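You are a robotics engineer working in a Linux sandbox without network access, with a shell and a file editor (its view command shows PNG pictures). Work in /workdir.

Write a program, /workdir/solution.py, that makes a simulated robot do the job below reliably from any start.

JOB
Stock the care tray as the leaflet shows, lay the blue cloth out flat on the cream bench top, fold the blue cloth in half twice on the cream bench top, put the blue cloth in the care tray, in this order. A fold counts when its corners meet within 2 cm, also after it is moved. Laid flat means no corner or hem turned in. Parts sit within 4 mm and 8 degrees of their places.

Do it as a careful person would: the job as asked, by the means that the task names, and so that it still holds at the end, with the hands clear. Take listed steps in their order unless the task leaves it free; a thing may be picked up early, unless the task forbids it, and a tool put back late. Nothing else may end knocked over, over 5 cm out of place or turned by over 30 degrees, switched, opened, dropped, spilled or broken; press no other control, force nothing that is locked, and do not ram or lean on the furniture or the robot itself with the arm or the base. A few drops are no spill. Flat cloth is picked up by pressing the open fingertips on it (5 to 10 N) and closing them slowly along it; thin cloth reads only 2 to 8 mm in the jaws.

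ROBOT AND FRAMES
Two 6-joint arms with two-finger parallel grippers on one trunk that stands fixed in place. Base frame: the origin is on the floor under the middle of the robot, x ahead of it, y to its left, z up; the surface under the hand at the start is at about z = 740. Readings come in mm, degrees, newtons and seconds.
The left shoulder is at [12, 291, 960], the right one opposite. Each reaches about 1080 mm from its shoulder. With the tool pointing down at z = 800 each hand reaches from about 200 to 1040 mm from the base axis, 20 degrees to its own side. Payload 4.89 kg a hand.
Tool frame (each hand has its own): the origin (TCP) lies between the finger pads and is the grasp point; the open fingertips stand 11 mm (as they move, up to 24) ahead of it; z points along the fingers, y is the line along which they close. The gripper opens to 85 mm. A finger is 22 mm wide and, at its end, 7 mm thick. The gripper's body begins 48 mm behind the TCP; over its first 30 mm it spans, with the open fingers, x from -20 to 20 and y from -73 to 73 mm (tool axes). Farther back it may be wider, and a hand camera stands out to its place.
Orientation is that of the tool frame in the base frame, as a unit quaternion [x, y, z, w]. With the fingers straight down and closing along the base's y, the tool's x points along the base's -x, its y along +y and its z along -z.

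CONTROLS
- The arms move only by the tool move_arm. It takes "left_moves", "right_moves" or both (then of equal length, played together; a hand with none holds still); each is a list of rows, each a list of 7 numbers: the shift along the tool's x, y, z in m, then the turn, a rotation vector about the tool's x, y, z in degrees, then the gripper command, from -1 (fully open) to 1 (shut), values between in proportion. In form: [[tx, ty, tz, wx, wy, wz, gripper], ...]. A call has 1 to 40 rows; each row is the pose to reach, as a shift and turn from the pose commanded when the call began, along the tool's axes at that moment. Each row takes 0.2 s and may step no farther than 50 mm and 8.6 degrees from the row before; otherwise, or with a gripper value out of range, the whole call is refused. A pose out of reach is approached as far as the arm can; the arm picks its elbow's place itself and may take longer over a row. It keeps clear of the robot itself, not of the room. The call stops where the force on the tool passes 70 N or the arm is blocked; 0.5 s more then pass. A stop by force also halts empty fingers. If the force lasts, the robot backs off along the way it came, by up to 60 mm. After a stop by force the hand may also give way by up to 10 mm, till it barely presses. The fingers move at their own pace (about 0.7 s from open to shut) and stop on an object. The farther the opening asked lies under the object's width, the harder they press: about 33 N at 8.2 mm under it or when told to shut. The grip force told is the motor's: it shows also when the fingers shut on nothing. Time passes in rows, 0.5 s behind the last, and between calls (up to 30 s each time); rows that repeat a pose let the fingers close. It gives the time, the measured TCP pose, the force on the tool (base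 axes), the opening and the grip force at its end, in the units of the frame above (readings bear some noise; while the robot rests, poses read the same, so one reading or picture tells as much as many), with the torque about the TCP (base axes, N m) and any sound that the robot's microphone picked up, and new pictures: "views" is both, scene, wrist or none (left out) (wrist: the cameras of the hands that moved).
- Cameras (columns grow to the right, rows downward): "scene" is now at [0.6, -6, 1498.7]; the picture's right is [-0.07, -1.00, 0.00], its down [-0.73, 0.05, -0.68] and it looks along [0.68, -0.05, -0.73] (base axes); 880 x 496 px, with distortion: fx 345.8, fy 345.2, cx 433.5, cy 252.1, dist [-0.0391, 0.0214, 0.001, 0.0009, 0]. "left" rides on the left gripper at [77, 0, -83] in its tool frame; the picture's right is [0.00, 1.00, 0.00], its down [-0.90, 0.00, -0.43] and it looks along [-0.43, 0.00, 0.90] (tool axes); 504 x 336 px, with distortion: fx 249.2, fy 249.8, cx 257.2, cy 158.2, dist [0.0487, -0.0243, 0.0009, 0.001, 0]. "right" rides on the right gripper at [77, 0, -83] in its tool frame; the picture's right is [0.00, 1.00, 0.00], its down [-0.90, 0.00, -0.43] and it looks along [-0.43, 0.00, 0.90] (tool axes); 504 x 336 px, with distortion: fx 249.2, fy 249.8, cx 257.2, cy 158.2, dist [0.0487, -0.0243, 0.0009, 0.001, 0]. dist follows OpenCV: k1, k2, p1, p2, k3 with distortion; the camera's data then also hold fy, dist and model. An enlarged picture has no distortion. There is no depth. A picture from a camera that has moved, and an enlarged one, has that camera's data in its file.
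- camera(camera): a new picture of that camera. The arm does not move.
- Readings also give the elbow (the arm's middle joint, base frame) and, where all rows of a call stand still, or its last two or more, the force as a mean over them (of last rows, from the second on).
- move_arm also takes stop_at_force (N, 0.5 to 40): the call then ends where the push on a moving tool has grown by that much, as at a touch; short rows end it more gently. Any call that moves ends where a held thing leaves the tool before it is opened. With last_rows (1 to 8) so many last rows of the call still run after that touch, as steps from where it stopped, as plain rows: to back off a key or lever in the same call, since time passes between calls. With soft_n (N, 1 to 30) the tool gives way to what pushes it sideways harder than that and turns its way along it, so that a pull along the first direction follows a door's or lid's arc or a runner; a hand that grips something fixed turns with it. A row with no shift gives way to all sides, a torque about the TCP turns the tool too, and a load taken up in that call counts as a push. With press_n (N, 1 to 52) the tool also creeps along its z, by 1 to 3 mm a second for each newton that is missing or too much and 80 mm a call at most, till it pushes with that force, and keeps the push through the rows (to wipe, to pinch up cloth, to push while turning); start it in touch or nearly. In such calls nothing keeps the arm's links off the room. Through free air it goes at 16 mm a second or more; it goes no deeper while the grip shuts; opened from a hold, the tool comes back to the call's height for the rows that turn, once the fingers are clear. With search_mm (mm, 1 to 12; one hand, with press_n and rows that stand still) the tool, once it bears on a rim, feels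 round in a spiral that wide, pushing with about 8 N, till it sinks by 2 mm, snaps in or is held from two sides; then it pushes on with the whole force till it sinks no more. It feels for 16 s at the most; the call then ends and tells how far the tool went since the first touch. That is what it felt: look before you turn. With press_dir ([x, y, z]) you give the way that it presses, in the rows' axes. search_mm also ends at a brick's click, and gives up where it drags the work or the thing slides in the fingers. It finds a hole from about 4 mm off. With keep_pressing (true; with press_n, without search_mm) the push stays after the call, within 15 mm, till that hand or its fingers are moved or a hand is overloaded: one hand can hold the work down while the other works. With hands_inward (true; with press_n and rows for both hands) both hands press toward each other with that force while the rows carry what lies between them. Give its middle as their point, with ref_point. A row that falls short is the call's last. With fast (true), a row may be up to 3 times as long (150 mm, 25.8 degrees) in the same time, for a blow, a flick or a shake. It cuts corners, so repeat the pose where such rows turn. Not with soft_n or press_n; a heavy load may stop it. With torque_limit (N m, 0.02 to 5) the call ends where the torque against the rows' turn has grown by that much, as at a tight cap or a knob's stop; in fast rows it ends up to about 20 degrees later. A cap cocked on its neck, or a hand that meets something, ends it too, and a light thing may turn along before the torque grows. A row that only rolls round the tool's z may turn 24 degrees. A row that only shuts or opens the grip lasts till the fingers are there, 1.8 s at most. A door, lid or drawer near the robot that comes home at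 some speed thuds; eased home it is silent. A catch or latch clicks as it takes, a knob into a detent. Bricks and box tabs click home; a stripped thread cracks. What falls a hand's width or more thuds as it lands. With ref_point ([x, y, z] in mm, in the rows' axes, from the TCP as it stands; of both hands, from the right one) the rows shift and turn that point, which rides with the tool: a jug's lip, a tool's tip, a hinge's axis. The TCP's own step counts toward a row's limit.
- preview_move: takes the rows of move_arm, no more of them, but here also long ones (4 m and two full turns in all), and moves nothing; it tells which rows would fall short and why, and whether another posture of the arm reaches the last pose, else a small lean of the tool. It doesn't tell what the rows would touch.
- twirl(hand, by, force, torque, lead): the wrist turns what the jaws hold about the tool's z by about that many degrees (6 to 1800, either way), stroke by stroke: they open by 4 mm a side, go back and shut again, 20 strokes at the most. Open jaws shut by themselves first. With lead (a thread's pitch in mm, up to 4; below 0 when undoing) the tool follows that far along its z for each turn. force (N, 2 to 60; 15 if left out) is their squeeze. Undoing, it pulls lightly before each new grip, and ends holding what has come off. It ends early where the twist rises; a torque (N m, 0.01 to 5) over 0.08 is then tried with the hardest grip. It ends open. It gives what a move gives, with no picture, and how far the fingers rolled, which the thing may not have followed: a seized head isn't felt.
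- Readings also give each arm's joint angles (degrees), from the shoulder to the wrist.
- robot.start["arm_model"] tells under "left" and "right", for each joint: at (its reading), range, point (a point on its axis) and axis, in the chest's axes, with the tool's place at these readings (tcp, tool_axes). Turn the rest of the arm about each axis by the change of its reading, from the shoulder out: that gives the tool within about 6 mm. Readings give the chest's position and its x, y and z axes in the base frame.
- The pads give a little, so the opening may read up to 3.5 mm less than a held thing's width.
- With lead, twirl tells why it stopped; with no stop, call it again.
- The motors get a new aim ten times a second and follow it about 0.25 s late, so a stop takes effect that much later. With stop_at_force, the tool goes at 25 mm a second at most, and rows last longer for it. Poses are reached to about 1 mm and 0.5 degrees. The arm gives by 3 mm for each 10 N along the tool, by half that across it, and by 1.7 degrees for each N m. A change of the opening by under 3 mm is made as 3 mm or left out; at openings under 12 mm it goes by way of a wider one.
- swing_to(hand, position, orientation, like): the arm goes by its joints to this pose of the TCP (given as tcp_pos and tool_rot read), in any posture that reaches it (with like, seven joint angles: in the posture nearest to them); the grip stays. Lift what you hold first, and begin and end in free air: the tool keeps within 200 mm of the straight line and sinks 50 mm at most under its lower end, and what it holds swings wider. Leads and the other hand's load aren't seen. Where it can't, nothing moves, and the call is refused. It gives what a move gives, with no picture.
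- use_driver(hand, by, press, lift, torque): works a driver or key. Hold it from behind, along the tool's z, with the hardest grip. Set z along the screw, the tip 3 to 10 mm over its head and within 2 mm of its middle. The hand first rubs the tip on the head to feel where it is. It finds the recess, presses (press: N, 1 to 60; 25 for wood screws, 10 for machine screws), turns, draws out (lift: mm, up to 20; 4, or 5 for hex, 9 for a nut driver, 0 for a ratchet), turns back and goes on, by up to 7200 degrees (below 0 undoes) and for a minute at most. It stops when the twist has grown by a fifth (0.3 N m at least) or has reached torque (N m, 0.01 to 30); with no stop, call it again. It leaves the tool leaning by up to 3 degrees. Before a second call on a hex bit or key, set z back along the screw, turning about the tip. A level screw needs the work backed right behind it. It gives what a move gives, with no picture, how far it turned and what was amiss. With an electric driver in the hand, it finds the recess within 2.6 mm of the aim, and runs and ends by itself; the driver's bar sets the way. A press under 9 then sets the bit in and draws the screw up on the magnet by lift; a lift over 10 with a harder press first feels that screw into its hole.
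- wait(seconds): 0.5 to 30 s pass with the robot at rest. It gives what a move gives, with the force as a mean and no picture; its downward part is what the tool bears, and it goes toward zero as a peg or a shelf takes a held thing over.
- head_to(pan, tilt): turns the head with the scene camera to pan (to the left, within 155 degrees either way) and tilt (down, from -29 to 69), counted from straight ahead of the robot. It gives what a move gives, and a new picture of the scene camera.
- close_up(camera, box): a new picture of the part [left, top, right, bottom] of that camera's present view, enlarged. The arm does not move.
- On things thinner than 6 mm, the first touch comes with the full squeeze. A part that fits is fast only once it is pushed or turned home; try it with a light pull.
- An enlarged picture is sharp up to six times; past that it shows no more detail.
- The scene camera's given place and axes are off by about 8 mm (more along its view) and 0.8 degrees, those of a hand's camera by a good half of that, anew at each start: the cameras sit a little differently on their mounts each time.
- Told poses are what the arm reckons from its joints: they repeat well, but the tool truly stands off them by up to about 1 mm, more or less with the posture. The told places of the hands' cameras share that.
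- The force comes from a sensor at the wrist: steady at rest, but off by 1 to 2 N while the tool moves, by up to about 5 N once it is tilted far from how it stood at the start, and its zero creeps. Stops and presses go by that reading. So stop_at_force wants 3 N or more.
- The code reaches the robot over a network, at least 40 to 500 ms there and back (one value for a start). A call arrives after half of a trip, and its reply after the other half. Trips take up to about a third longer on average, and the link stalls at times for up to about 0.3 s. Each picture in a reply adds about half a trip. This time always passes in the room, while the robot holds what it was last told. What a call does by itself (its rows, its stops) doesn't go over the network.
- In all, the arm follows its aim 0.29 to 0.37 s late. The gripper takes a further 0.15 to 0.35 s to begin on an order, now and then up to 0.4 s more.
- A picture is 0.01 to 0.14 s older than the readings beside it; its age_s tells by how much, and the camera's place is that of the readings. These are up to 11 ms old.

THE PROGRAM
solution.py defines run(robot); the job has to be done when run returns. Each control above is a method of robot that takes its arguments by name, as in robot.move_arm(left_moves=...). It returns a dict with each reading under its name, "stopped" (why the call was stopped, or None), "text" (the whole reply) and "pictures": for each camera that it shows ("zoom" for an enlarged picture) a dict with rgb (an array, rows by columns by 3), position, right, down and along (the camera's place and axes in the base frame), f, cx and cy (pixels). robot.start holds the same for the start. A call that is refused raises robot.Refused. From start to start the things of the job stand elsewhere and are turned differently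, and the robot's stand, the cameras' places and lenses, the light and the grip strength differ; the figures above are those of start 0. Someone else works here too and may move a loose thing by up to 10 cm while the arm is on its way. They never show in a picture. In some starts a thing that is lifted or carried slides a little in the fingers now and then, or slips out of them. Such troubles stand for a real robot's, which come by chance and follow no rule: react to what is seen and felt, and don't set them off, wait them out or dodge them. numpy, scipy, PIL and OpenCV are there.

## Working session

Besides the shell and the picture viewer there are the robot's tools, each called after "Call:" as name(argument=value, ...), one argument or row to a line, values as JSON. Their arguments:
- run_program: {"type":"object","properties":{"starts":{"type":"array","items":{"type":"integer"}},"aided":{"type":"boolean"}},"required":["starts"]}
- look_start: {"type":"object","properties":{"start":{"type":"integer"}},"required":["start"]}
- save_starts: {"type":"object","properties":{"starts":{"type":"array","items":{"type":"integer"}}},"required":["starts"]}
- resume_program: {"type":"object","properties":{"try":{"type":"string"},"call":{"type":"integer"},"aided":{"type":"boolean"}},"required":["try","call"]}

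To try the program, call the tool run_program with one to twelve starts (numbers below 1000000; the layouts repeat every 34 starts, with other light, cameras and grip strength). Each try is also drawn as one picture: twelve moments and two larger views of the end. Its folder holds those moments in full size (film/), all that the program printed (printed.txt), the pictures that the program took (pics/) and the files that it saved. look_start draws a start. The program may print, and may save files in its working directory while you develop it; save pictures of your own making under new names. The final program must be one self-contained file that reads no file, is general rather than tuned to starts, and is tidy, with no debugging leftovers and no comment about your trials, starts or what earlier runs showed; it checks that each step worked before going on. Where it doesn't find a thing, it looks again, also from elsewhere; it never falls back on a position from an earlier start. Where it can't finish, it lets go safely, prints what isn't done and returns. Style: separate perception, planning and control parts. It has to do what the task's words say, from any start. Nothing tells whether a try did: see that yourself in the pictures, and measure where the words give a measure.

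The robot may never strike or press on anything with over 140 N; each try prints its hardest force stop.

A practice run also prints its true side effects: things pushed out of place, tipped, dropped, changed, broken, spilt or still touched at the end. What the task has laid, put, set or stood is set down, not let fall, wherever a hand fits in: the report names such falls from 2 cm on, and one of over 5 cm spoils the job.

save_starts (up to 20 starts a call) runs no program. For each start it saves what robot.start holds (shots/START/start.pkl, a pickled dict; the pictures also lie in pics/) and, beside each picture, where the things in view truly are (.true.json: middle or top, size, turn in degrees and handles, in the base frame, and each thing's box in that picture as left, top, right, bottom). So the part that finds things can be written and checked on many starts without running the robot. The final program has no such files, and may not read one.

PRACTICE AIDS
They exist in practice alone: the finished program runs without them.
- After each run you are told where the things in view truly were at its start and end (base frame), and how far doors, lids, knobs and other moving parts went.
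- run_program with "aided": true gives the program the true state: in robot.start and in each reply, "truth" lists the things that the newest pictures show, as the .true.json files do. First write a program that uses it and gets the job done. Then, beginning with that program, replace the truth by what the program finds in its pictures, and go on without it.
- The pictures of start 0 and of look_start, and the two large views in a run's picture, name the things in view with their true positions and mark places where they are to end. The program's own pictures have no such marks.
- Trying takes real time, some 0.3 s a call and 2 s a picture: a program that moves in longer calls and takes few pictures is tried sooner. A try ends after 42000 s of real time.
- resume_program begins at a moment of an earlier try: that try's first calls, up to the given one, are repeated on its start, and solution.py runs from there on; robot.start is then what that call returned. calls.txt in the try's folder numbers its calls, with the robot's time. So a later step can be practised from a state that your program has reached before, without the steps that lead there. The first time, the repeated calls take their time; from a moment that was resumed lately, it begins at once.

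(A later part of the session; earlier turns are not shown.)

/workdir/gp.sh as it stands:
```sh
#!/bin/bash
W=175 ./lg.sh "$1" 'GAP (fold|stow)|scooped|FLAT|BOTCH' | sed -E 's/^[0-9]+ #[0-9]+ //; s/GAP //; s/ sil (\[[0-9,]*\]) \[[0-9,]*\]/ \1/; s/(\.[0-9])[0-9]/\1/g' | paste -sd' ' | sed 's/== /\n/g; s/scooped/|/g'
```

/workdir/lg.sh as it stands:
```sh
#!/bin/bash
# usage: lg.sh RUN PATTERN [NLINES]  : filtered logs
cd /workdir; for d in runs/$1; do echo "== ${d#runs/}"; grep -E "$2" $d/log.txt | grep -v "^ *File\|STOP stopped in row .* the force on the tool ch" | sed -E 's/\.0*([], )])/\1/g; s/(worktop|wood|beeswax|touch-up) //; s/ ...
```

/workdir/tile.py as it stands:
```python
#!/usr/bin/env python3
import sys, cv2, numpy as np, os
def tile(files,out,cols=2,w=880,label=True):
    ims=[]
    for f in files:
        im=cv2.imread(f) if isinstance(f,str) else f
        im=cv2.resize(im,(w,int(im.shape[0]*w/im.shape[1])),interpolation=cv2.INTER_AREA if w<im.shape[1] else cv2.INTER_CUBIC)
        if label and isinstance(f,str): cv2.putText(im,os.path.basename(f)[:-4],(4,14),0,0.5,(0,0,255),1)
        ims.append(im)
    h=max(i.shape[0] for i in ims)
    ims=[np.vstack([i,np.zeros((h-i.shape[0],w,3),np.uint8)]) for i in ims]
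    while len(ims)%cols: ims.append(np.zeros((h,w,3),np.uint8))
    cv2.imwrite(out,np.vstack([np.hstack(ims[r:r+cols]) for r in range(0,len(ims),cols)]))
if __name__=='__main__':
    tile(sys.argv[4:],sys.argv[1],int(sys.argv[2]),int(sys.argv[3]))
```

```bash
cd /workdir && cat src/e_items.py && cat src/z_debug.py
```

```text
# An item's place: the middle of its bottom and the direction from there to its top.
Item = namedtuple("Item", "kind foot axis")


def colour_maps(view, reference, kind):
    shade = shades(cv2.GaussianBlur(view.rgb, (0, 0), 0.8), reference)
    return {colour: likeness(shade, colour).astype(np.float32) for colour in {band[4] for band in kind.bands} | {"white"}}


def item_scores(view, maps, kind, feet, axis):
    """How well each of the item's colours is seen, and no more of it beside the item, for each of the feet."""
    def seen(colour, points):
        pixels = view.project(points).astype(np.float32)
        return ndimage.map_coordinates(maps[colour], pixels.T[::-1], order=0, cval=0.0)

    sight = view.eye - (feet + axis * kind.height / 2)
    across = sight - np.outer(sight @ axis, axis)
    sideways = np.linalg.norm(across, axis=1)
    toward = across / np.maximum(sideways, 1.0)[:, None]
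    side = np.cross(axis, toward)
    slant = np.clip((sideways - kind.radius) / np.linalg.norm(sight, axis=1) * 5 - 1, 0, 1)
    facing = np.clip(sight @ axis / np.linalg.norm(sight, axis=1) * 2.5, 0, 1)
    top, top_radius, top_colour = feet + axis * kind.height, kind.bands[-1][3], kind.bands[-1][4]
    samples = [(top_colour, 2 * facing,
                np.mean([seen(top_colour, top + 0.6 * top_radius * way) for way in (toward, -toward, side, -side)], 0),
                np.max([seen(top_colour, top + (top_radius + 4) * way) for way in (-toward, side, -side)], 0))]
    for low, high, low_radius, high_radius, colour in kind.bands:
        for height in np.linspace(low, high, 2 + int((high - low) / 13))[:-1] + min(7.0, (high - low) / 4):
            middle, labelled = feet + axis * height, kind.label and kind.label[0] - 6 < height < kind.label[1] + 12
            surface = [middle + (low_radius + high_radius) / 2 * (0.85 * toward + 0.5 * way) for way in (side, -side)]
            own = np.mean([np.maximum(seen(colour, each), 0.6 * seen("white", each) if labelled else 0) for each in surface], 0)
            spill = np.max([seen(colour, middle + (low_radius + 4) * way) for way in (side, -side)], 0)
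            samples.append((colour, np.maximum(slant, low_radius != high_radius) * (0.4 if labelled else 1.0), own, spill))
    scores = view.shows(top) * view.shows(feet + axis * kind.height / 2) * 1.0
    colours = {band[4] for band in kind.bands}
    for colour in colours:
        weights, own, spill = np.array([sample[1:] for sample in samples if sample[0] == colour]).swapaxes(0, 1)
        fit = ((weights * own * (1 - spill * (0.5 if colour == "white" else 1))).sum(0) + 0.1) / (weights.sum(0) + 0.3)
        scores = scores * fit ** (1 / len(colours))
    return scores


def spot_item(views, references, kind, middles, axes):
    """The score and the item for the best of the offered middles and axes."""
    pixels = views[0].project(middles)
    middles = middles[((pixels > 0) & (pixels < views[0].size)).all(1)]
    maps = [colour_maps(view, reference, kind) for view, reference in zip(views, references)]
    best = (0.0, None)
    for axis in axes if len(middles) else ():
        feet = middles - axis * kind.height / 2
        scores = np.mean([item_scores(view, each, kind, feet, axis) for view, each in zip(views, maps)], 0)
        if scores.max() > best[0]:
            best = (float(scores.max()), Item(kind, feet[np.argmax(scores)], axis))
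    return best


def postures(kind, places):
    """Middles and axes for an item that stands on the places, for one that lies on them, and for one that leans."""
    yaws = range(0, 360, 15)
    yield places + UP * kind.height / 2, [UP]
    yield places + UP * kind.radius, [heading(yaw) for yaw in yaws]
    yield (np.vstack([places * (1, 1, 0) + UP * (BENCH_Z + height) for height in range(22, 60, 6)]),
           [direction(yaw, rise) for yaw in yaws for rise in (-42, -28, -14, 14, 28, 42, 56, 70)])


def item_contour(item, eye):
    """Points on the item's outline as seen from the eye, with the directions across that outline."""
    kind, foot, axis = item
    level = float((eye - foot) @ axis)
    across = eye - foot - level * axis
    toward = unit(across)
    side = cross(axis, toward)
    points, normals = [], []

    def rim(height, radius, near):
        edge = math.acos(min(radius / max(norm(across), 1.0), 1.0))
        for angle in np.linspace(-0.8, 0.8, 17) * (edge if near else math.pi - edge) + (0 if near else math.pi):
            radial = math.cos(angle) * toward + math.sin(angle) * side
            points.append(foot + axis * height + radial * radius)
            normal = unit(cross(cross(axis, radial), points[-1] - eye))
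            normals.append(normal if normal @ radial > 0 else -normal)

    for low, high, radius, high_radius, _ in kind.bands:
        if radius == high_radius and norm(across) > 1.5 * radius:
            near = radius / norm(across)
            for sign in (-1, 1):
                radial = near * toward + sign * math.sqrt(1 - near * near) * side
                for height in np.linspace(low + 3, high - 3, 3 + int((high - low) / 6)):
                    points.append(foot + axis * height + radial * radius)
                    normals.append(radial)
    first, last = kind.bands[0], kind.bands[-1]
    rim(kind.height - 0.5, last[3] - 0.4, level < kind.height)
    if norm(across) > 1.5 * kind.radius:
        rim(0.7, first[2] - 0.4, level > 0)
        if last[4] != first[4]:
            rim(last[0], last[2], True)
    return np.array(points), np.array(normals)


def contour_offsets(view, tray, item, reach):
    """Points of the item's outline that the tray does not hide, their normals, how far off the edges are, and their steps."""
    points, normals = item_contour(item, view.eye)
    pixels, steps = find_edges(view, points, normals, reach)
    rays = view.rays(pixels)
    rays *= (((points - view.eye) * rays).sum(1) / (rays * rays).sum(1))[:, None]
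    seen = ~tray.hides(points, view.eye)
    return points[seen], normals[seen], ((view.eye + rays - points) * normals).sum(1)[seen], steps[seen]


def fit_item(views, tray, item, shift, tilt):
    """Fits the item's outline. shift and tilt, by the base's axes, say how far it may be from the guess.

    Returns the item and the share of its outline that was found."""
    trust = 0.3 / np.r_[shift, np.radians(tilt) * np.ones(3)]
    moved = np.zeros(6)
    for reach in (5.0, 3.0, 1.5, 1.0):
        seen = [contour_offsets(view, tray, item, reach) for view in views]
        points, normals, offsets, steps = map(np.concatenate, zip(*seen))
        middle = item.foot + item.axis * item.kind.hold
        design = np.hstack([normals, np.cross(points - middle, normals)])
        clear = np.clip(steps / 0.06, 0, 1) * (steps > 0.012)
        change = robust_step(design, offsets, clear, trust, moved, reach * np.array([2.0, 1.0, 0.5, 0.25, 0.25]))
        moved += change
        axis = unit(rotation(np.degrees(change[3:])) @ item.axis)
        item = Item(item.kind, middle + change[:3] - axis * item.kind.hold, axis)
    return item, np.sum((abs(offsets - design @ change) < 0.6) & (steps > 0.012)) / max(len(steps), 20 * len(views))


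def middle_of(item):
    return item.foot + item.axis * item.kind.height / 2


def lie_of(item):
    return Placed(middle_of(item), bearing(item.axis))


def upright(item):
    return rise_of(item.axis) > 82


def locate_item(views, references, tray, guess, middles):
    """The item near the guess or with one of the middles, and the share of its outline that is seen."""
    kind, yaw, rise = guess.kind, bearing(guess.axis), rise_of(guess.axis)
    if upright(guess):
        axes, freedom = [UP], ((6, 6, 0.2), 0.1)
    elif abs(rise) < 5 or len(views) == 1:
        axes, freedom = [direction(yaw + turn, rise) for turn in range(-12, 13, 4)], ((6, 6, 0.2), (0.3, 0.3, 10))
    else:
        axes = [direction(yaw + turn, rise + more) for turn in range(-12, 13, 6) for more in range(-10, 11, 5)]
        middles, freedom = np.vstack([middles + UP * height for height in range(-6, 7, 3)]), ((6, 6, 6), 10)
    best = (0.0, None, 0.0)
    for start in filter(None, (guess, spot_item(views, references, kind, middles, axes)[1])):
        sight = unit(at(start.foot - views[0].eye if upright(start) else start.axis))
        for shift in (0, -6, 6, -12, 12):
            item, share = fit_item(views, tray, start._replace(foot=start.foot + shift * sight), *freedom)
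            score = share > best[2] - 0.15 and spot_item(views, references, kind, middle_of(item)[None], [item.axis])[0]
            if score > 0.2 and share + 0.7 * score > best[0]:
                best = (share + 0.7 * score, item, share)
    return best[1:]


def label_votes(view, reference, item):
    """For each degree round the item: up to +1 where this view shows its label, down to -1 where its bare body."""
    kind = item.kind
    _, outward = ring(item.foot, kind.radius, 360)
    heights = np.linspace(*kind.label[:2], 14)
    shade = shades(view.colours(item.foot + kind.radius * outward + heights[:, None, None] * UP), reference)
    colourless = np.exp(-0.5 * ((shade[..., 1] / 0.08) ** 2 + (shade[..., 2] / 0.14) ** 2))
    white = np.nan_to_num(colourless * np.interp(shade[..., 0], (-0.72, -0.52), (0, 1)))
    squarely = outward @ unit(view.eye - item.foot - UP * heights.mean())
    return (2 * np.percentile(white, 85, axis=0) - 1) * np.clip(squarely * 4 - 0.6, 0, 1)


def label_bearing(kind, votes):
    """The middle of the label, or None while the votes leave it open."""
    fits = ndimage.convolve1d(votes, np.ones(kind.label[2]), mode="wrap")
    best = int(np.argmax(fits))
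    rival = fits[abs(wrap(np.arange(360) - best)) > 12].max()
    return float(best) if fits[best] > rival + 2 else None


def item_skin(view, item):
    """How the colours change along the item's side that faces the camera, by height and angle."""
    kind, foot, axis = item
    toward = unit(cross(cross(axis, view.eye - foot), axis))
    heights, angles = np.arange(-1.5, kind.height + 5), np.radians(np.arange(-36, 37, 6))
    radii = np.interp(heights, [z for band in kind.bands for z in band[:2]], [r for band in kind.bands for r in band[2:4]])
    outward = np.outer(np.cos(angles), toward) + np.outer(np.sin(angles), cross(axis, toward))
    seen = tones(view.colours(foot + heights[:, None, None] * axis + radii[:, None, None] * outward))
    return seen[3:] - seen[:-3]


def item_slide(view, item, skin):
    """How far the item has slid along its axis, away from its top, since its skin was seen."""
    slides = np.arange(-6.0, min(item.kind.height - item.kind.hold + 18, 40))
    errors = [np.nanmean(abs(item_skin(view, item._replace(foot=item.foot - slide * item.axis)) - skin)[3:]) for slide in slides]
    return float(slides[np.nanargmin(errors * np.where(slides, 1.3 + 0.01 * abs(slides), 1))])


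def right_way_round(views, item):
    """The item, or the same with its ends swapped if the joint under its cap is seen at the other end."""
    kind, joint = item.kind, item.kind.bands[-1][0]

    def evidence(each):
        changes = [abs(item_skin(view, each)[joint - 3:joint + 4].mean(2)) for view in views]
        return np.percentile(np.nan_to_num(changes).max(1), 10)

    if upright(item) or kind.bands[0][4] != kind.bands[-1][4]:
        return item
    return max(item, Item(kind, item.foot + kind.height * item.axis, -item.axis), key=evidence)


import traceback, pickle, time
_LOG = open("log.txt", "w")
_C = []
def _fmt(a):
    if isinstance(a, (float, np.floating)): return "%.2f" % a if abs(a) < 10 else "%.1f" % a
    if isinstance(a, np.ndarray): return np.array2string(a, precision=1, suppress_small=True, separator=",", max_line_width=300).replace(" ", "").replace("\n", "")
    if isinstance(a, (tuple, list)): return "(" + " ".join(_fmt(x) for x in a) + ")"
    return str(a)
def note(*a):
    print("%5.0f" % (_C[0].state["clock"] if _C else 0), "#%d" % _N[0], *map(_fmt, a), file=_LOG, flush=True)
_N = [0]
_call = Control.call
def _logged(self, control, **k):
    if not _C: _C.append(self)
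    r = _call(self, control, **k); _N[0] += 1
    if r.get("stopped"): note("   STOP", r["stopped"][:150])
    if "sound" in r.get("text", "") or "thud" in r.get("text", ""): note("   SOUND", [l for l in r["text"].split("\n") if "sound" in l or "thud" in l])
    for t in r.get("truth") or []:
        if "centre" in t and "yaw" in t and (t["name"] == "care tray" or any(t["name"] == k.name for k in LEAFLET_ORDER)):
            h = next((h for h in HANDS if self.loads[h] and self.loads[h].kind.name == t["name"]), None)
            old = _T.get(t["name"]); now = (np.array(t["centre"], float), t["yaw"], h and yaw_of(self.pose(h).R), _N[0]); _T[t["name"]] = now
            if old is None: continue
            if h or old[2] is not None:
                hh = h or _H[0]; _H[0] = hh
                if "touch" not in t["name"]: 
                    d = wrap(now[1] - old[1] - ((yaw_of(self.pose(hh).R) - old[2]) if old[2] is not None else 0))
                    if abs(d) > 1.6: note("ROLL", t["name"], "grip" if old[2] is None else "carry" if h else "seat", d)
            elif norm(now[0] - old[0]) > 1.5 or abs(wrap(now[1] - old[1])) > 1.5: note("BUMP", t["name"], "since", old[3], now[0] - old[0], wrap(now[1] - old[1]))
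    return r
_T, _H = {}, [None]
Control.call = _logged
_play = Control.play
def _played(self, paths, openings=None, **o):
    r = _play(self, paths, openings, **o)
    if "meet the other arm" in self.state["text"]:
        for tag, P in (("now", {h: self.pose(h) for h in HANDS}), ("goal", {h: paths[h][-1] if h in paths else self.pose(h) for h in HANDS})):
            A, B = [self.arms[h].spheres(P[h], self.opening(h)) for h in HANDS]
            D = np.linalg.norm(A[:, None, :3] - B[None, :, :3], axis=2) - A[:, 3:] - B[:, 3]
            note("   MEET", tag, [(round(D.flat[i]), *map(int, np.unravel_index(i, D.shape))) for i in np.argsort(D, axis=None)[:3]], [(P[h].p.round(), P[h].R[:, 2], round(yaw_of(P[h].R))) for h in HANDS], [self.state[h + "_joint angles"] for h in HANDS])
    if r == "fell short": note("   SHORT", {h: _fmt(self.pose(h).p - p[-1].p) for h, p in paths.items()}, [l for l in self.state["text"].split("\n") if not l.startswith(("left_", "right_", "chest", "head", "clock"))])
    return r
Control.play = _played
_travel = Control.travel
def _travelled(self, hand, goal, *a, **k):
    r = _travel(self, hand, goal, *a, **k)
    if r == "no clear way": note("   NOWAY", hand, self.pose(hand).p, goal.p)
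    return r
Control.travel = _travelled
def truth(name):
    for t in _C[0].state.get("truth") or []:
        if t["name"] == name and "centre" in t: return t
_S = [0]
def cloth_truth():
    t = truth("blue cloth")
    if not t: return None
    return t
def show(outline, views):
    _S[0] += 1
    plan = Plan.around(outline.centre, 240, BENCH_Z + 2, 1.0)
    im = np.full(plan.points.shape, np.nan)
    for v in views: im = np.where(np.isnan(im), v.colours(plan.points), im)
    im = np.ascontiguousarray((np.nan_to_num(im) * 1.3).clip(0, 255)[::-1, ::-1, ::-1].astype(np.uint8))
    px = lambda p: (int(479 - plan.cell(p)[1]), int(479 - plan.cell(p)[0]))
    for t in outline.tips:
        cv2.line(im, px(t.point), px(t.point + heading(t.inward) * 16), (0, 255, 255), 1)
        cv2.putText(im, "%d/%d" % (t.angle, t.squareness * 10), px(t.point - heading(t.inward) * 12), 0, 0.5, (0, 0, 0), 1)
    t = cloth_truth(); txt = "%d #%d" % (_S[0], _N[0])
    if t:
        for i, c in enumerate(t["own_corners"]): cv2.circle(im, px(c), 4, (0, 0, 255), 2 if c[2] < 747 else 1)
        txt += " " + str(t.get("lies_open", ""))
        note("TRUE", t.get("lies_open"), np.array(t["own_corners"]))
    if outline.area > 0.78 * 290 ** 2:
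        C = outline.corners()
        note("FACT", outline.area / 290 ** 2, t and t["lies_open"], "sides", np.array(side_lengths(C)).round(), "skew", apart(*C[::2]) - apart(*C[1::2]), "blunt", np.array([outline.bluntness(c) for c in C]).round())
    cv2.putText(im, txt, (4, 26), 0, 0.9, (0, 0, 200), 2)
    cv2.imwrite("cl_%02d.png" % _S[0], im)
    pickle.dump((outline, t), open("cl_%02d.pkl" % _S[0], "wb")) if False else np.save("cl_%02d.npy" % _S[0], outline.points)
def hang(): pass
def own():
    t = truth("blue cloth"); return np.array(t["own_corners"], float) if t else None
def drawn(before, firsts):
    if before is None: return
    _C[0].look("left"); now = own()
    if now is None: return
    f = Placed((firsts["left"].p + firsts["right"].p) / 2, bearing(firsts["left"].p - firsts["right"].p) - 90)
    note("drawn", f.local(before)[:, :2].round(), "du", (f.local(now) - f.local(before))[:, 0].round())
def hung():
    c = _C[0]
    if c.state.get("truth") is None: return
    m = (c.pose("left").p + c.pose("right").p) / 2; c.look_closely("scene", m - UP * 70, 170)
    if own() is not None: note("PIC", _N[0], "hang", Placed(m, bearing(c.pose("left").p - m) - 90).local(own()).round())
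def report(tag, frame, outline):
    C = own(); Q, miss = outline.quadrangle(); K = outline.corners(); k = int(np.argmax([(Q[i] + Q[(i + 1) % 4]) @ frame.axes[0] for i in range(4)]))
    sil = ("sil", np.roll(side_lengths(Q), -k).round(), np.roll(side_lengths(K), -k).round(), miss.max(), outline.top_shortfall())
    if C is None: return note("GAP", tag, *sil)
    L = frame.local(C); D = np.linalg.norm(C[:, None] - C[None], axis=2)
    pairs = sorted((D[i, j], i, j) for i in range(4) for j in range(i))
    if pairs[2][0] > 100:
        out = []
        for d, i, j in sorted(pairs[:2], key=lambda p: -L[p[1], 1]):
            lo, hi = sorted((i, j), key=lambda k: C[k, 2]); out.append((round(d), (L[hi] - L[lo]).round()))
        note("GAP", tag, out, *sil)
    else:
        o = np.argsort(C[:, 2], kind="stable"); note("GAP", tag, round(D.max()), o, (L[o] - L[o[0]])[1:].round(), *sil)
    pickle.dump((tag, frame.centre, frame.yaw, outline.points, C), open("gap_%02d.pkl" % _S[0], "wb"))
def save_cal(robot, control, survey):
    w, st = control.world, robot.start
    pickle.dump((control.mounts, survey.references, [(t.centre, t.yaw) for t in (w.bench, w.tray, w.leaflet)],
                 {"arm_model": st["arm_model"], "chest position": st["chest position"], "pictures": {"scene": {"position": st["pictures"]["scene"]["position"]}}}, True), open("cal.pkl", "wb"))
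def bl(fresh=False):
    if _C[0].state.get("truth") is None: return None
    if fresh: _C[0].look("left")
    o = own(); return None if o is None else _C[0].world.bench.local(o).round()
```

View /workdir/start0/pics/000_scene.png

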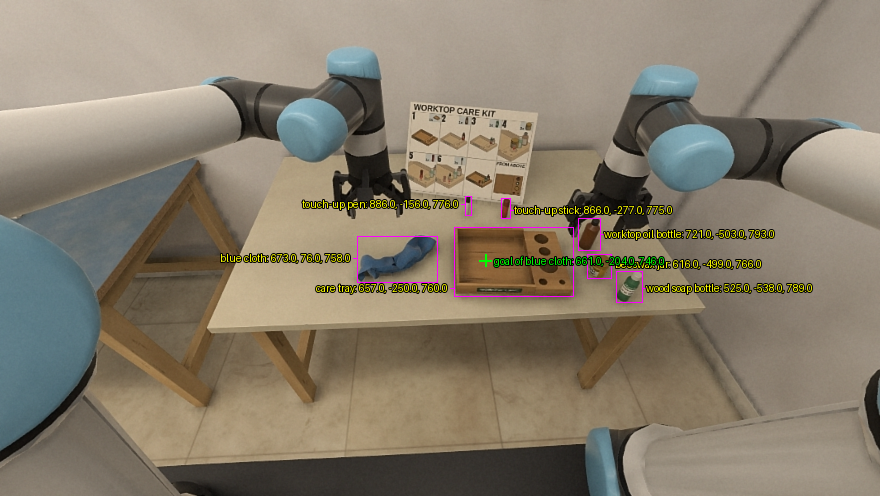

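```bash
cd /workdir && cat src/h_grasps.py && cat src/m_control.py
```

```text
Grasp = namedtuple("Grasp", "cost hand yaw pitch seat_yaw")


def open_for(kind):
    return 2 * kind.radius + 16


def grasp_pose(kind, foot, yaw, pitch, lift=0.0):
    return Pose(foot + UP * (kind.hold + lift + 0.2 * pitch), tool_axes(yaw, pitch))


def grasp_room(arm, world, kind, foot, yaw, pitch):
    """Clearance for coming down on an upright item; negative if the arm cannot."""
    poses = [grasp_pose(kind, foot, yaw, pitch, lift) for lift in (0, 35, kind.height - kind.hold + 50)]
    if min(arm.slack(pose) for pose in poses) < 12:
        return -1e3
    return min(world.clearance(arm.spheres(pose, open_for(kind)), kind) for pose in poses)


def crowding(room):
    return 3.0 * max(0.0, 16.0 - room)


def plan_grasps(arms, world, item, seat, turn=None):
    """Ways to take an upright item to a seat, the best first; turn is the one that its label asks for."""
    kind, yaws, plans = item.kind, np.arange(-180, 180, 10), []
    for arm, pitch in itertools.product(arms.values(), (0, 10, 20, 30)):
        if len(plans) > 200 and pitch:
            continue
        takes = [(yaw, grasp_room(arm, world, kind, item.foot, yaw, pitch)) for yaw in yaws]
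        seats = [(yaw, grasp_room(arm, world, kind, seat, yaw, pitch)) for yaw in yaws]
        facings = [bearing(place - arm.base) for place in (item.foot, seat)]
        for (yaw, room), (seat_yaw, seat_room) in itertools.product(takes, seats):
            if min(room, seat_room) > 2:
                cost = (crowding(room) + crowding(seat_room) + 1.5 * pitch + 0.02 * apart(seat, arm.base)
                        + 0.04 * (abs(wrap(yaw - facings[0])) + abs(wrap(seat_yaw - facings[1]))))
                if turn is not None:
                    left = wrap(turn - (seat_yaw - yaw))
                    seat_yaw, cost = (seat_yaw + left, cost) if abs(left) <= 5 else (seat_yaw, cost + 15 + 0.1 * abs(left))
                plans.append(Grasp(cost, arm.hand, float(yaw), pitch, float(seat_yaw)))
    return sorted(plans)


def plan_stroke(arms, world, kind, turn):
    """Hand, pitch, first and last yaw for as much of a turn of a seated item as there is room for."""
    seat, best = world.tray.hole(kind, Tray.FLOOR), None
    for arm, pitch in itertools.product(arms.values(), (0, 15)):
        facing = bearing(seat - arm.base)
        yaws = facing + math.copysign(1, turn) * np.arange(-150, 151, 5)
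        free = [grasp_room(arm, world, kind, seat, yaw, pitch) > 5 for yaw in yaws]
        for i in np.flatnonzero(free):
            span = min(abs(turn), 5.0 * (len(list(itertools.takewhile(bool, free[i:]))) - 1))
            last = yaws[i] + math.copysign(span, turn)
            merit = span - pitch - 0.02 * abs((yaws[i] + last) / 2 - facing)
            if span > 0 and (best is None or merit > best[0]):
                best = (merit, arm.hand, pitch, float(yaws[i]), float(last))
    return best and best[1:]


def plan_relay(arms, world, item):
    """A grasp and a place on the bench from where the item can be taken to its hole, or None."""
    seat = world.tray.hole(item.kind, Tray.FLOOR)
    for place in world.roomy_places((item.foot + seat) / 2, item.kind)[:12]:
        first = plan_grasps(arms, world, item, place)
        if first and plan_grasps(arms, world, Item(item.kind, place, UP), seat):
            return first[0], place
    return None


def grip_width(item, closing):
    """The item's size along the line on which the fingers close."""
    return item.kind.height if abs(item.axis @ closing) > 0.7 else 2 * item.kind.radius


def fallen_grasp(item, turn, pitch, offset):
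    """The pose that takes a fallen item with the fingertips just clear of what it lies on.

    turn and pitch count from its axis; offset is from its middle, the way that the hand faces."""
    along = bearing(item.axis)
    axes, slant = tool_axes(along + turn, pitch), rotation(heading(along - 90) * rise_of(item.axis))
    depth = min(8, item.kind.radius - 11 * abs(axes[2, 0]) - 2) / -axes[2, 2]
    reach = offset * heading(along + turn) + axes[:, 2] * (depth - fingertip_lead(grip_width(item, slant @ axes[:, 1])))
    return Pose(middle_of(item) + slant @ reach, slant @ axes)


def fits_from_above(arm, world, kind, pose, opening, margin=0.5):
    poses = [Pose(pose.p + UP * height, pose.R) for height in (0, 25, 70)]
    return all(arm.slack(each) > 8 and world.clearance(arm.spheres(each, opening), kind) > margin for each in poses)


def plan_putting(arm, world, item, take, places, standing):
    """The pose that puts a fallen item down on one of the places: standing, or lying so that it can be stood up."""
    kind, along = item.kind, bearing(item.axis)
    raised = rotation(heading(along - 90) * (90 * standing - rise_of(item.axis)))
    for place, aside in itertools.product(places, (0, -45, 45) if standing else (130, 230)):
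        turn = rotation(UP * (bearing(place - arm.base) + aside - along)) @ raised
        middle = place + UP * (kind.height / 2 if standing else kind.radius)
        put = Pose(middle + turn @ (take.p - middle_of(item)), turn @ take.R)
        if fits_from_above(arm, world, kind, put, FULL_OPENING, 4):
            return put
    return None


def plan_righting(arms, world, item, margin=0.5):
    """How to take a fallen item and put it down: upright if that can be, else lying so that it can be righted.

    Returns the hand, the pose and the opening to take it with and the pose to put it down in, or None."""
    kind, places = item.kind, world.roomy_places(item.foot, item.kind)[:25]
    grasps = [(0, pitch, 0.1 * kind.height) for pitch in (-52, -42)]
    grasps += [(turn, pitch, way * share * kind.height) for share in (0.1, -0.1, -0.3) for pitch in (0, 25, -25)
               for turn, way in ((0, 1), (180, -1))]
    if kind.height < FULL_OPENING - 8:
        grasps += itertools.product((90, -90), (0, 20), (0, 6.5, -6.5))
    for turn, pitch, offset in grasps:
        take = fallen_grasp(item, turn, pitch, offset)
        for play, arm in itertools.product((13, 7), sorted(arms.values(), key=lambda arm: apart(arm.base, item.foot))):
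            opening = grip_width(item, take.R[:, 1]) + play
            put = (fits_from_above(arm, world, kind, take, opening, margin)
                   and plan_putting(arm, world, item, take, places, pitch < -40))
            if put:
                return arm.hand, take, opening, put
    return None


def plan_nudge(arms, world, item, length=35.0):
    """How to drag a fallen item out into the open under the fingertips: hand, opening, first and last pose. Or None."""
    def room(way):
        spine = item_spheres(item)[:, :3] + length * way
        return min(world.distance(spine, kind).min(), world.bench.inset(spine).min())

    kind, along = item.kind, bearing(item.axis)
    ways = sorted(map(heading, along + np.arange(0, 360, 45)), key=room, reverse=True)
    height = kind.radius / max(apart(item.axis, (0, 0)), 0.6)
    fingers = ((0, kind.radius), (180, kind.radius), (0, 0), (180, 0), (90, 0), (-90, 0))
    for way, (turn, opening), lean, arm in itertools.product(ways[:3], fingers, (0, 20), arms.values()):
        axes = leaned(tool_axes(along + turn), bearing(-way), lean)
        touch = middle_of(item) - axes[:, 2] * height + way * (0 if opening else 4)
        poses = [fingertips_at(touch + way * shift, axes, opening) for shift in (0, length)]
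        if all(fits_from_above(arm, world, kind, pose, opening) for pose in poses):
            return arm.hand, opening, poses
    return None


# ======================================================================================
# Control
# ======================================================================================

class Control:
    """The robot's arms, grippers and cameras."""

    def __init__(self, robot, world):
        self.robot, self.world, self.state = robot, world, dict(robot.start)
        self.arms = {hand: Arm(hand, robot.start) for hand in HANDS}
        self.asked = {hand: min(self.opening(hand), FULL_OPENING) for hand in HANDS}
        self.loads = dict.fromkeys(HANDS)
        self.mounts = {camera: np.zeros(6) for camera in ("scene", *HANDS)}

    def call(self, control, **arguments):
        reply = getattr(self.robot, control)(**arguments)
        self.state.update(reply)
        return reply

    def pose(self, hand):
        return Pose(np.array(self.state[hand + "_tcp_pos"], float),
                    Rotation.from_quat(self.state[hand + "_tool_rot"]).as_matrix())

    def opening(self, hand):
        return float(self.state[hand + "_opening"])

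    def force(self, hand):
        return np.array(self.state[hand + "_ft_force"], float)

    def carried(self, hand):
        load, pose = self.loads[hand], self.pose(hand)
        return Item(load.kind, pose.p + pose.R @ load.foot, pose.R @ load.axis)

    def spheres(self, hand):
        return self.arms[hand].spheres(self.pose(hand), self.opening(hand))

    def _rows(self, hand, poses, openings):
        """Rows count from the commanded pose, which lies off the measured one by what the arm gives."""
        now, force = self.pose(hand), self.force(hand)
        give = (now.R.T @ force) * (0.15, 0.15, 0.3) if norm(force) > 3 else np.zeros(3)
        return [[*((now.R.T @ (pose.p - now.p) + give) / 1000).tolist(), *rotation_vector(now.R.T @ pose.R).tolist(),
                 1 - 2 * min(max(float(opening), 0.0), FULL_OPENING) / FULL_OPENING]
                for pose, opening in zip(poses, openings)]

    def play(self, paths, openings=None, **options):
        """Plays equally long lists of poses, by hand. Returns why the move stopped early, or None."""
        count = len(next(iter(paths.values())))
        openings = {hand: np.broadcast_to((openings or self.asked).get(hand, self.asked[hand]), count)
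                    for hand in paths}
        for first in range(0, count, 40):
            part = slice(first, first + 40)
            reply = self.call("move_arm", **options, **{hand + "_moves": self._rows(hand, path[part], openings[hand][part])
                                                        for hand, path in paths.items()})
            self.asked.update({hand: float(openings[hand][part][-1]) for hand in paths})
            if reply["stopped"]:
                return reply["stopped"]
            if not options and any(norm(self.pose(hand).p - path[part][-1].p) > 12 for hand, path in paths.items()):
                return "fell short"
        return None

    def move(self, stations, pace=45.0, openings=None, **options):
        """Moves the hands in step along straight lines through their stations."""
        paths = {hand: [self.pose(hand)] for hand in stations}
        for goals in zip(*stations.values()):
            count = max(self.arms[hand].steps_between(paths[hand][-1], goal, pace) for hand, goal in zip(stations, goals))
            for hand, goal in zip(stations, goals):
                paths[hand] += self.arms[hand].between(paths[hand][-1], goal, count)
        return self.play({hand: path[1:] for hand, path in paths.items()}, openings, **options)

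    def lift(self, hands, height, pace=30.0):
        """Straight up, or as far as the arms reach."""
        goals = {}
        for hand in hands:
            now = self.pose(hand)
            poses = [Pose(now.p + UP * height * share, now.R) for share in (1.0, 0.75, 0.5, 0.25)]
            goals[hand] = [next((pose for pose in poses if self.arms[hand].slack(pose) > 2), now)]
        return self.move(goals, pace)

    def grip(self, hands, opening, **options):
        return self.play({hand: [self.pose(hand)] for hand in hands}, dict.fromkeys(hands, opening), **options)

    def route(self, hand, goal, opening=None, pace=45.0):
        width = max(self.opening(hand), opening or 0.0)
        return plan_route(self.arms[hand], self.world, self.pose(hand), goal, width, self.spheres(OTHER[hand]),
                          self.loads[hand], pace)

    def travel(self, hand, goal, opening=None, pace=45.0):
        """Takes a hand to a pose in free air by a clear way. Returns why it did not get there, or None."""
        poses = self.route(hand, goal, opening, pace)
        if poses is None:
            return "no clear way"
        return self.play({hand: poses}, None if opening is None else {hand: opening})

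    def rest(self, hands=HANDS):
        for hand in sorted(hands, key=lambda hand: -self.pose(hand).p[2]):
            goal, now = self.arms[hand].rest(), self.pose(hand)
            if norm(now.p - goal.p) > 10:
                self.travel(hand, goal)

    def _view(self, picture, camera):
        return View(picture, camera, self.mounts[camera]).hide(np.vstack([self.spheres(hand) for hand in HANDS]))

    def turn_head(self, target):
        sight = np.asarray(target, float) - self.robot.start["pictures"]["scene"]["position"]
        reply = self.call("head_to", pan=bearing(sight), tilt=math.degrees(math.atan2(-sight[2], apart(sight, (0, 0)))))
        return self._view(reply["pictures"]["scene"], "scene")

    def look(self, camera):
        return self._view(self.call("camera", camera=camera)["pictures"][camera], camera)

    def enlarge(self, view, points, margin=0.0):
        """An enlarged picture of the part of the camera's present view that holds the points."""
        points = np.atleast_2d(points)
        pixels = view.project(points)
        pad = margin * view.focal[0] / max(((points - view.eye) @ view.axes[:, 2]).min(), 30.0)
        low = np.clip(pixels.min(0) - pad, 0, view.size - 24)
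        high = np.clip(pixels.max(0) + pad, low + 24, view.size)
        reply = self.call("close_up", camera=view.camera, box=[int(value) for value in (*low, *high)])
        return self._view(reply["pictures"]["zoom"], view.camera)

    def look_closely(self, camera, points, margin):
        return self.enlarge(self.look(camera), points, margin)
```

```bash
cd /workdir && sed -n 95,235p src/g_arms.py; W=150 ./lg.sh '077_*' 'label|ROLL|stroke' | paste -sd' ' | sed 's/== /\n/g' | sed -E 's/[0-9]+ #[0-9]+ //g' | cut -c1-420
```

```text
        turn = math.hypot(norm(last_lean - lean), last_yaw - yaw)
        return max(1, math.ceil(norm(last.p - first.p) / pace), math.ceil(turn / 7.5))

    def between(self, first, last, count):
        """count poses up to the last one, rolling the way round that the wrist allows."""
        (lean, yaw), (last_lean, last_yaw) = self._lean_and_yaw(first), self._lean_and_yaw(last)
        return [Pose(first.p + t * (last.p - first.p),
                     rotation(lean + t * (last_lean - lean)) @ tool_axes(yaw + t * (last_yaw - yaw)))
                for t in np.arange(1, count + 1) / count]

    def reaching(self, yaw, place, slack=15.0, most=36):
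        """The pose with this yaw that leans outward no more than it has to; place gives the TCP for the axes."""
        upright = tool_axes(yaw)
        outward = bearing(place(upright) - self.base)
        for lean in range(0, most + 1, 3):
            axes = leaned(upright, outward, lean)
            pose = Pose(place(axes), axes)
            if self.slack(pose) >= slack:
                return pose
        return None

    def viewpoint(self, target, distance, yaw, sight=(-12.0, 0.0), most=36):
        """A pose from which the hand's camera sees the target; sight: angles from the tool's z to its x and y."""
        ray = unit([math.tan(math.radians(sight[0])), math.tan(math.radians(sight[1])), 1.0])
        return self.reaching(yaw, lambda axes: target - axes @ (ray * distance + CAMERA_ON_TOOL), most=most)

    def rest(self):
        """Out of the way, and out of the scene camera's sight of the bench."""
        return Pose(np.array([400.0, self.side * 520.0, 1060.0]), tool_axes(0))


def gap_between(spheres, others):
    distances = np.linalg.norm(spheres[:, None, :3] - others[None, :, :3], axis=2)
    return float((distances - spheres[:, 3:] - others[:, 3]).min())


def item_spheres(item):
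    kind = item.kind
    heights = np.linspace(kind.radius, kind.height - kind.radius, 4)
    return np.column_stack([item.foot + heights[:, None] * item.axis, [kind.radius * 1.25] * 4])


def item_distance(item, points):
    along = (points - item.foot) @ item.axis
    radial = np.linalg.norm(points - item.foot - along[..., None] * item.axis, axis=-1)
    distances = []
    for low, high, radius, _, _ in item.kind.bands:
        out = np.stack([radial - radius, np.maximum(low - along, along - high)], -1)
        distances.append(np.linalg.norm(np.maximum(out, 0), axis=-1) + np.minimum(out.max(-1), 0))
    return np.min(distances, 0)


class World:
    """What is known of the things on the bench.

    heap: points of the cloth while it is to be left alone; shunned: poses from which a hand failed to get at it."""

    def __init__(self):
        self.bench = self.tray = self.leaflet = self.heap = None
        self.items = {}
        self.stocked, self.shunned = [], []

    def empty_holes(self):
        return [kind for kind in LEAFLET_ORDER if kind not in self.stocked]

    def shuns(self, pose):
        return any(norm(pose.p - other.p) < 60 and norm(pose.R - other.R) < 0.1 for other in self.shunned)

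    def standing(self):
        seated = [Item(kind, self.tray.hole(kind, Tray.FLOOR), UP) for kind in self.stocked]
        return seated + [item for kind, item in self.items.items() if kind not in self.stocked]

    def distance(self, points, but=None):
        """From the points to the nearest thing, leaving out the item of one kind."""
        distances = [thing.distance(points) for thing in (self.tray, self.leaflet) if thing]
        distances += [item_distance(item, points) for item in self.standing() if item.kind is not but]
        if self.heap is not None:
            distances.append(np.linalg.norm(points[..., None, :] - self.heap, axis=-1).min(-1) - 35)
        return np.min(distances, 0) if distances else np.full(points.shape[:-1], 1e3)

    def resting_places(self, plan, kind, in_tray=False, gap=-8.0):
        """The places of the plan where an item could be, with this gap to other things."""
        points = plan.points.reshape(-1, 3)
        points = points[self.bench.inset(points) > 0]
        heights = self.tray.support(points)
        points = (points + heights[:, None] * UP)[(heights == 0) | in_tray]
        return points[self.distance(points + UP * kind.radius, kind) > kind.radius + gap]

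    def seats_for(self, kind):
        """The bottoms of the empty holes that an item could have dropped into."""
        return np.array([self.tray.hole(hole, Tray.FLOOR) for hole in self.empty_holes() if hole.radius >= kind.radius])

    def roomy_places(self, near, kind):
        """Places on the bench with room all round, the nearest first."""
        points = self.resting_places(Plan.around(near, 500, BENCH_Z, 50.0), kind)
        points = points[(self.distance(points + UP * 20, kind) > 85) & (self.bench.inset(points) > 70)]
        return sorted(points, key=lambda point: apart(point, near))

    def over_bench(self, points):
        return self.bench.distance(points) if self.bench else points[:, 2] - BENCH_Z

    def clearance(self, spheres, but=None):
        """From the spheres to the nearest thing, and from all but the fingers to the bench."""
        bulky = spheres[spheres[:, 3] > 16]
        return float(min((self.distance(spheres[:, :3], but) - spheres[:, 3]).min(),
                         (self.over_bench(bulky[:, :3]) - bulky[:, 3]).min(initial=1e3)))


def plan_route(arm, world, start, goal, opening, others, load=None, pace=45.0):
    """Poses from start to goal that keep clear of things and of the other arm, as low and direct as may be.

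    load: the held item, in the tool's frame."""
    def room(pose):
        """Round the arm, and round its load."""
        spheres, spare = arm.spheres(pose, opening), 1e3
        if load:
            carried = item_spheres(Item(load.kind, pose.p + pose.R @ load.foot, pose.R @ load.axis))
            spare = (world.distance(carried[:, :3], load.kind) - carried[:, 3]).min()
        return np.array([min(world.clearance(spheres, load and load.kind), gap_between(spheres, others) - 15), spare])

    def needed(pose, growth):
        """No more room than the ends have, but for what it grows by with the distance from them."""
        return np.min([(20, 8)] + [spare + growth * apart(pose.p, end) for end, spare in ends], 0)

    ends = [(pose.p, room(pose) - 2) for pose in (start, goal)]
    low = max(start.p[2], goal.p[2])
    detours = [[]]
    for pull in (0.0, 0.12, 0.3):
        for z in (low, low + 30, low + 70, low + 130):
            detours.append([Pose(at(pose.p + pull * (arm.base - pose.p), z), pose.R) for pose in (start, goal)])
    detours.append([Pose(start.p + UP * 40, start.R), arm.rest(), Pose(goal.p + UP * 40, goal.R)])
    for growth, detour in itertools.product((0.25, 0.0), detours):
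        stations, poses = [start] + detour + [goal], []
        for first, last in zip(stations, stations[1:]):
            if norm(last.p - first.p) > 0.01 or last is goal or not np.allclose(first.R, last.R):
                poses += arm.between(first, last, arm.steps_between(first, last, pace))
        halfway = [Pose((a.p + b.p) / 2, b.R) for a, b in zip([start] + poses, poses)]
        if (all(arm.slack(pose) > 1 for pose in poses)
                and all((room(pose) >= needed(pose, growth)).all() for pose in poses + halfway)):
            return poses
    return None

077_start66 label 114 113.0 label 204 206.0 label 354 354.0 label None 119.0 label None 214.0 
077_start67 label 90 92.0 label 31 31.0 label 186 188.0 ROLL jar carry 3.00 label 189 191.0 label None 348.0 label None 190.0 
077_start68 label 29 334.0 label 333 334.0 label 143 148.0 label 83 84.0 label None 55.0 label None 187.0 
077_start69 label None 180.0 label 269 268.0 ROLL soap bottle carry -9.00 label 260 259.0 label 199 201.0 label None 131.0 label None 197.0 
077_start70 label 247 247.0 label 203 206.0 label 241 242.0 label None 187.0 label None 178.0 
077_start71 label 3 3.00 label 179 175.0 label 295 294.0 label None 259.0 label None 193.0 
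077_start72 label 185 183.0 label 8 7.00 label 334 334.0 label None 131.0 label None 131.0 label None 153.0 
077_start73 label 42 40.0 ROLL oil bottle carry 147.8 ROLL oil bottle carry -63.1 label 323 321.0 ROLL oil bottle carry -4.26 label 32 30.0 label 85 86.0 label None 276.0 label None 149.0 label None 324.0 label None 277.0 
077_start74 label 222 227.0 label 99 99.0 label 114 114.0 label None 222.0 label None 149.0 
077_start75 label 299 298.0 label 292 290.0 label 291 290.0 label None 31.0 label None 203.0 
077_start76 label 15 14.0 label 42 41.0 label 51 55.0 label None 319.0 label None 206.0 
077_start95 label 53 60.0 label 268 266.0 label 110 111.0 label None 283.0 label None 144.0
```

```bash
cd /workdir && ls exp | tr '\n' ' '; cat exp/lib.py; cat ed.py; cat exp/t_fringe.py | head -40; ls runs | sed 's/_start.*//' | uniq -c | awk '$1>5{printf "%s:%s ",$2,$1}'; du -sh runs; df -h /workdir | tail -1
```

```text
_all.py _pre.py _x.py base.py c1.py d1.py d2.py d3.py d4.py d5.py d_head.py e1.py e2.py e3.py e4.py e5.py e6.py e7.py e8.py f1.py f2.py f3.py f4.py f5.py f6.py f7.py fall.pkl fl.py fl2.py g1.py g2.py i1.py kin.py lib.py lib_spot.py m1.py m2.py mk_spot.py pat1.py peek.py r1.py r2.py s.py s1.py score_1.py score_2.py spot.pkl t_bump.py t_bump2.py t_corner.py t_ear.py t_ear2.py t_edge.py t_edge2.py t_exam.py t_fall.py t_fringe.py t_label.py t_label2.py t_label3.py t_map.py t_meet.py t_meet2.py t_meet3.py t_plan.py t_right.py t_slide.py t_spot.py t_spot2.py t_spot3.py t_spread.py t_stages.py t_tilt.py w1.py w2.py worlds.pkl worlds.py x1.py xl.py import sys,pickle,glob,json,time; sys.path.insert(0,'/workdir')
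for f in sorted(glob.glob('/workdir/src/[a-y]_*.py')): exec(open(f).read())
from tile import tile
np.set_printoptions(precision=2,suppress=True,linewidth=170)
Z6=np.zeros(6)
def loadpic(png):
    d=json.load(open(png[:-4]+'.json')); d={k:(np.array(v) if isinstance(v,list) else v) for k,v in d.items()}; d['rgb']=cv2.imread(png)[:,:,::-1]; return d
def note(*a): print(*[np.round(x,2) if isinstance(x,(float,np.ndarray,np.floating)) else x for x in a],end=' ')
def truth(n): return None
from cp import pics
def _p(f): return f if f.endswith('.py') else '/workdir/src/'+f+'.py'
def sub(f,a,b,n=1):
    p=_p(f); s=open(p).read(); assert s.count(a)>=1 and (n!=1 or s.count(a)==1),(f,s.count(a),a); open(p,'w').write(s.replace(a,b))
def cut(f,a,b,new):
    p=_p(f); s=open(p).read(); i=s.index(a); j=s.index(b,i) if b else len(s); open(p,'w').write(s[:i]+new+s[j:])
import sys; sys.path.insert(0,'/workdir/exp')
from t_corner import *
def allcases():
    for g in('06[5-9]_*','07*'):
      for D in sorted(glob.glob('/workdir/runs/'+g)):
        try: mounts,refs,pl,st,_=pickle.load(open(D+'/cal.pkl','rb')); L=open(D+'/log.txt').read().split('\n')
        except Exception: continue
        P=pics(D); k=0
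        for i,l in enumerate(L):
            if 'FLAT' in l: k=0
            m=re.search(r'#(\d+) GAP (fold|stow) (.*?)sil',l)
            if not m: continue
            n=int(m[1]); k+=1
            gap=max(map(int,re.findall(r'(?:^|\()(\d+) \[',m[3])),default=-1)
            cam=P[n-1].split('_')[-1][:-4] if n-1 in P else None
            if cam not in HANDS or n not in P: continue
            v=View(loadpic(P[n]),cam,mounts[cam])
            near=v.onto(v.size/2,742)[0]
            o=see_cloth([v],[bench_colour_in(v,refs[cam])],near,Bench(*pl[0]),750 if k==3 else 742)
            if not o.whole or abs(o.area/(84100/(2 if k==1 else 4))-1.03)>0.15: continue
            yield D.split('/')[-1].replace('_start','/'),k,gap,v,o
def measure(view,outline,T):
    plan = Plan.around(outline.centre, 175, outline.centre[2], 0.5)
    inside = cv2.fillPoly(np.zeros(plan.points.shape[:2], np.uint8), [plan.cell(outline.points)[:, ::-1].round().astype(np.int32)], 1)
    depth = ndimage.distance_transform_edt(inside) * plan.step
    G = ndimage.gaussian_gradient_magnitude(np.nan_to_num(tones(view.colours(plan.points)[...,1:].mean(-1))), 2.4)/plan.step
    noise=np.percentile(G[depth>30],99)
    steep=G>T
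    top=plan.points[largest_part(ndimage.binary_opening((inside>0)&~steep,iterations=2))]
    Q=outline.quadrangle()[0]
    return noise,depth[steep].max(),max(np.linalg.norm(top-c,axis=1).min() for c in Q),outline.quadrangle()[1].max()
if __name__=='__main__':
    R=[]
    for name,k,gap,v,o in allcases():
        R.append((k,-gap,name,measure(v,o,0.025),measure(v,o,0.035)[1:3]))
    for k,g,name,a,b in sorted(R): print(k,name,-g,'n%.3f d%.0f c%.0f m%.0f'%a,'d%.0f c%.0f'%b,end=' | ')
005:6 006:6 014:8 016:6 018:6 019:6 046:12 056:12 059:12 066:6 068:6 072:12 075:12 076:12 077:12 6.5G	runs
/dev/vda        252G  8.3G   73G  11% /
```

```bash
cd /workdir && grep -n -B8 -A1 "label None 180" runs/077_start69/log.txt | cut -c1-200; grep -n -B3 "label 53 60" runs/077_start95/log.txt | cut -c1-200;  grep -n -B4 -A5 "label 29 334" runs/077_start68/log.txt | cut -c1-200; cat src/c_view.py | sed -n 1,80p
```

```text
1-    7 #4 leaflet 0.71
2-   54 #47 leaflet 0.70
3-   58 #52 measure worktop oil bottle 0.88 ([702.9,-525.2,740.] [0.,0.,1.]) [0.9,-0.1,0.]
4-   61 #55 measure worktop oil bottle 0.00 None None
5-   64 #58 measure worktop oil bottle 0.00 None None
6-   68 #61 measure worktop oil bottle 0.52 ([723.4,-532.,740.] [0.,0.,1.]) [21.4,-7.,0.]
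7-   73 #64 measure worktop oil bottle 0.00 None None
8:   73 #64 label None 180.0
9-   77 #67 measure worktop oil bottle 0.88 ([702.4,-524.8,740.] [0.,-0.,1.]) [0.5,0.2,0.]


# ======================================================================================
# Perception
# ======================================================================================

class View:
    """A picture with its camera. mount corrects the told camera: turn, then shift, in its own axes."""

    def __init__(self, picture, camera, mount):
        self.camera = camera
        self.rgb = np.asarray(picture["rgb"], np.float32)
        self.told = Pose(np.array(picture["position"], float),
                         np.column_stack([picture["right"], picture["down"], picture["along"]]))
        self.focal = np.array([picture["f"], picture.get("fy", picture["f"])], float)
        self.middle = np.array([picture["cx"], picture["cy"]], float)
        self.dist = np.array(picture["dist"], float) if picture.get("dist") is not None else np.zeros(5)
        self.size = np.array(self.rgb.shape[1::-1])
        self.unhidden = np.ones(self.rgb.shape[:2], np.float32)
        self.remount(mount)

    def hide(self, spheres):
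        """Marks the parts of the picture that show the robot, given as spheres."""
        for *centre, radius in spheres:
            depth = (centre - self.eye) @ self.axes[:, 2]
            if depth > max(3 * radius, 0.5 * norm(centre - self.eye)):
                size = (radius + 3) * self.focal[0] / depth
                cv2.circle(self.unhidden, tuple(int(value) for value in self.project(centre)), int(size), 0, -1)
        return self

    def remount(self, mount):
        self.eye = self.told.p + self.told.R @ mount[3:]
        self.axes = self.told.R @ rotation(mount[:3])

    def project(self, points):
        local = (np.asarray(points, float) - self.eye) @ self.axes
        depth = np.maximum(local[..., 2], 1.0)
        x, y = local[..., 0] / depth, local[..., 1] / depth
        if self.dist.any():
            k1, k2, p1, p2, k3 = self.dist
            r = np.minimum(x * x + y * y, 3.0)
            gain = 1 + r * (k1 + r * (k2 + r * k3))
            x, y = (x * gain + 2 * p1 * x * y + p2 * (r + 2 * x * x),
                    y * gain + p1 * (r + 2 * y * y) + 2 * p2 * x * y)
        return np.stack([x, y], -1) * self.focal + self.middle

    def rays(self, pixels):
        flat = (np.asarray(pixels, float).reshape(-1, 2) - self.middle) / self.focal
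        if self.dist.any():
            flat = cv2.undistortPoints(flat[:, None], np.eye(3), self.dist)[:, 0]
        return np.column_stack([flat, np.ones(len(flat))]) @ self.axes.T

    def onto(self, pixels, z):
        """Where the rays through the pixels meet the level plane at z."""
        rays = self.rays(pixels)
        return self.eye + rays * ((z - self.eye[2]) / rays[:, 2])[:, None]

    def _read(self, layer, points, outside):
        pixels = self.project(points).astype(np.float32)
        sheet = pixels.reshape(-1, pixels.shape[-2], 2) if pixels.ndim > 1 else pixels.reshape(1, 1, 2)
        seen = cv2.remap(layer, sheet, None, cv2.INTER_LINEAR, borderValue=(outside,) * 3)
        return seen.reshape(pixels.shape[:-1] + layer.shape[2:])

    def colours(self, points):
        """Colours seen at an array of points, NaN outside the picture."""
        return self._read(self.rgb, points, np.nan)

    def shows(self, points):
        return self._read(self.unhidden, points, 0.0) > 0.5


class Plan:
    """A level grid for redrawing pictures as seen from above: rows run along x, columns along y."""

    def __init__(self, low, high, z, step):
        self.low, self.z, self.step = np.array(low[:2], float), z, step
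        x, y = np.arange(low[0], high[0], step), np.arange(low[1], high[1], step)
        self.points = np.stack(np.broadcast_arrays(x[:, None], y[None, :], float(z)), -1)

    @classmethod
```

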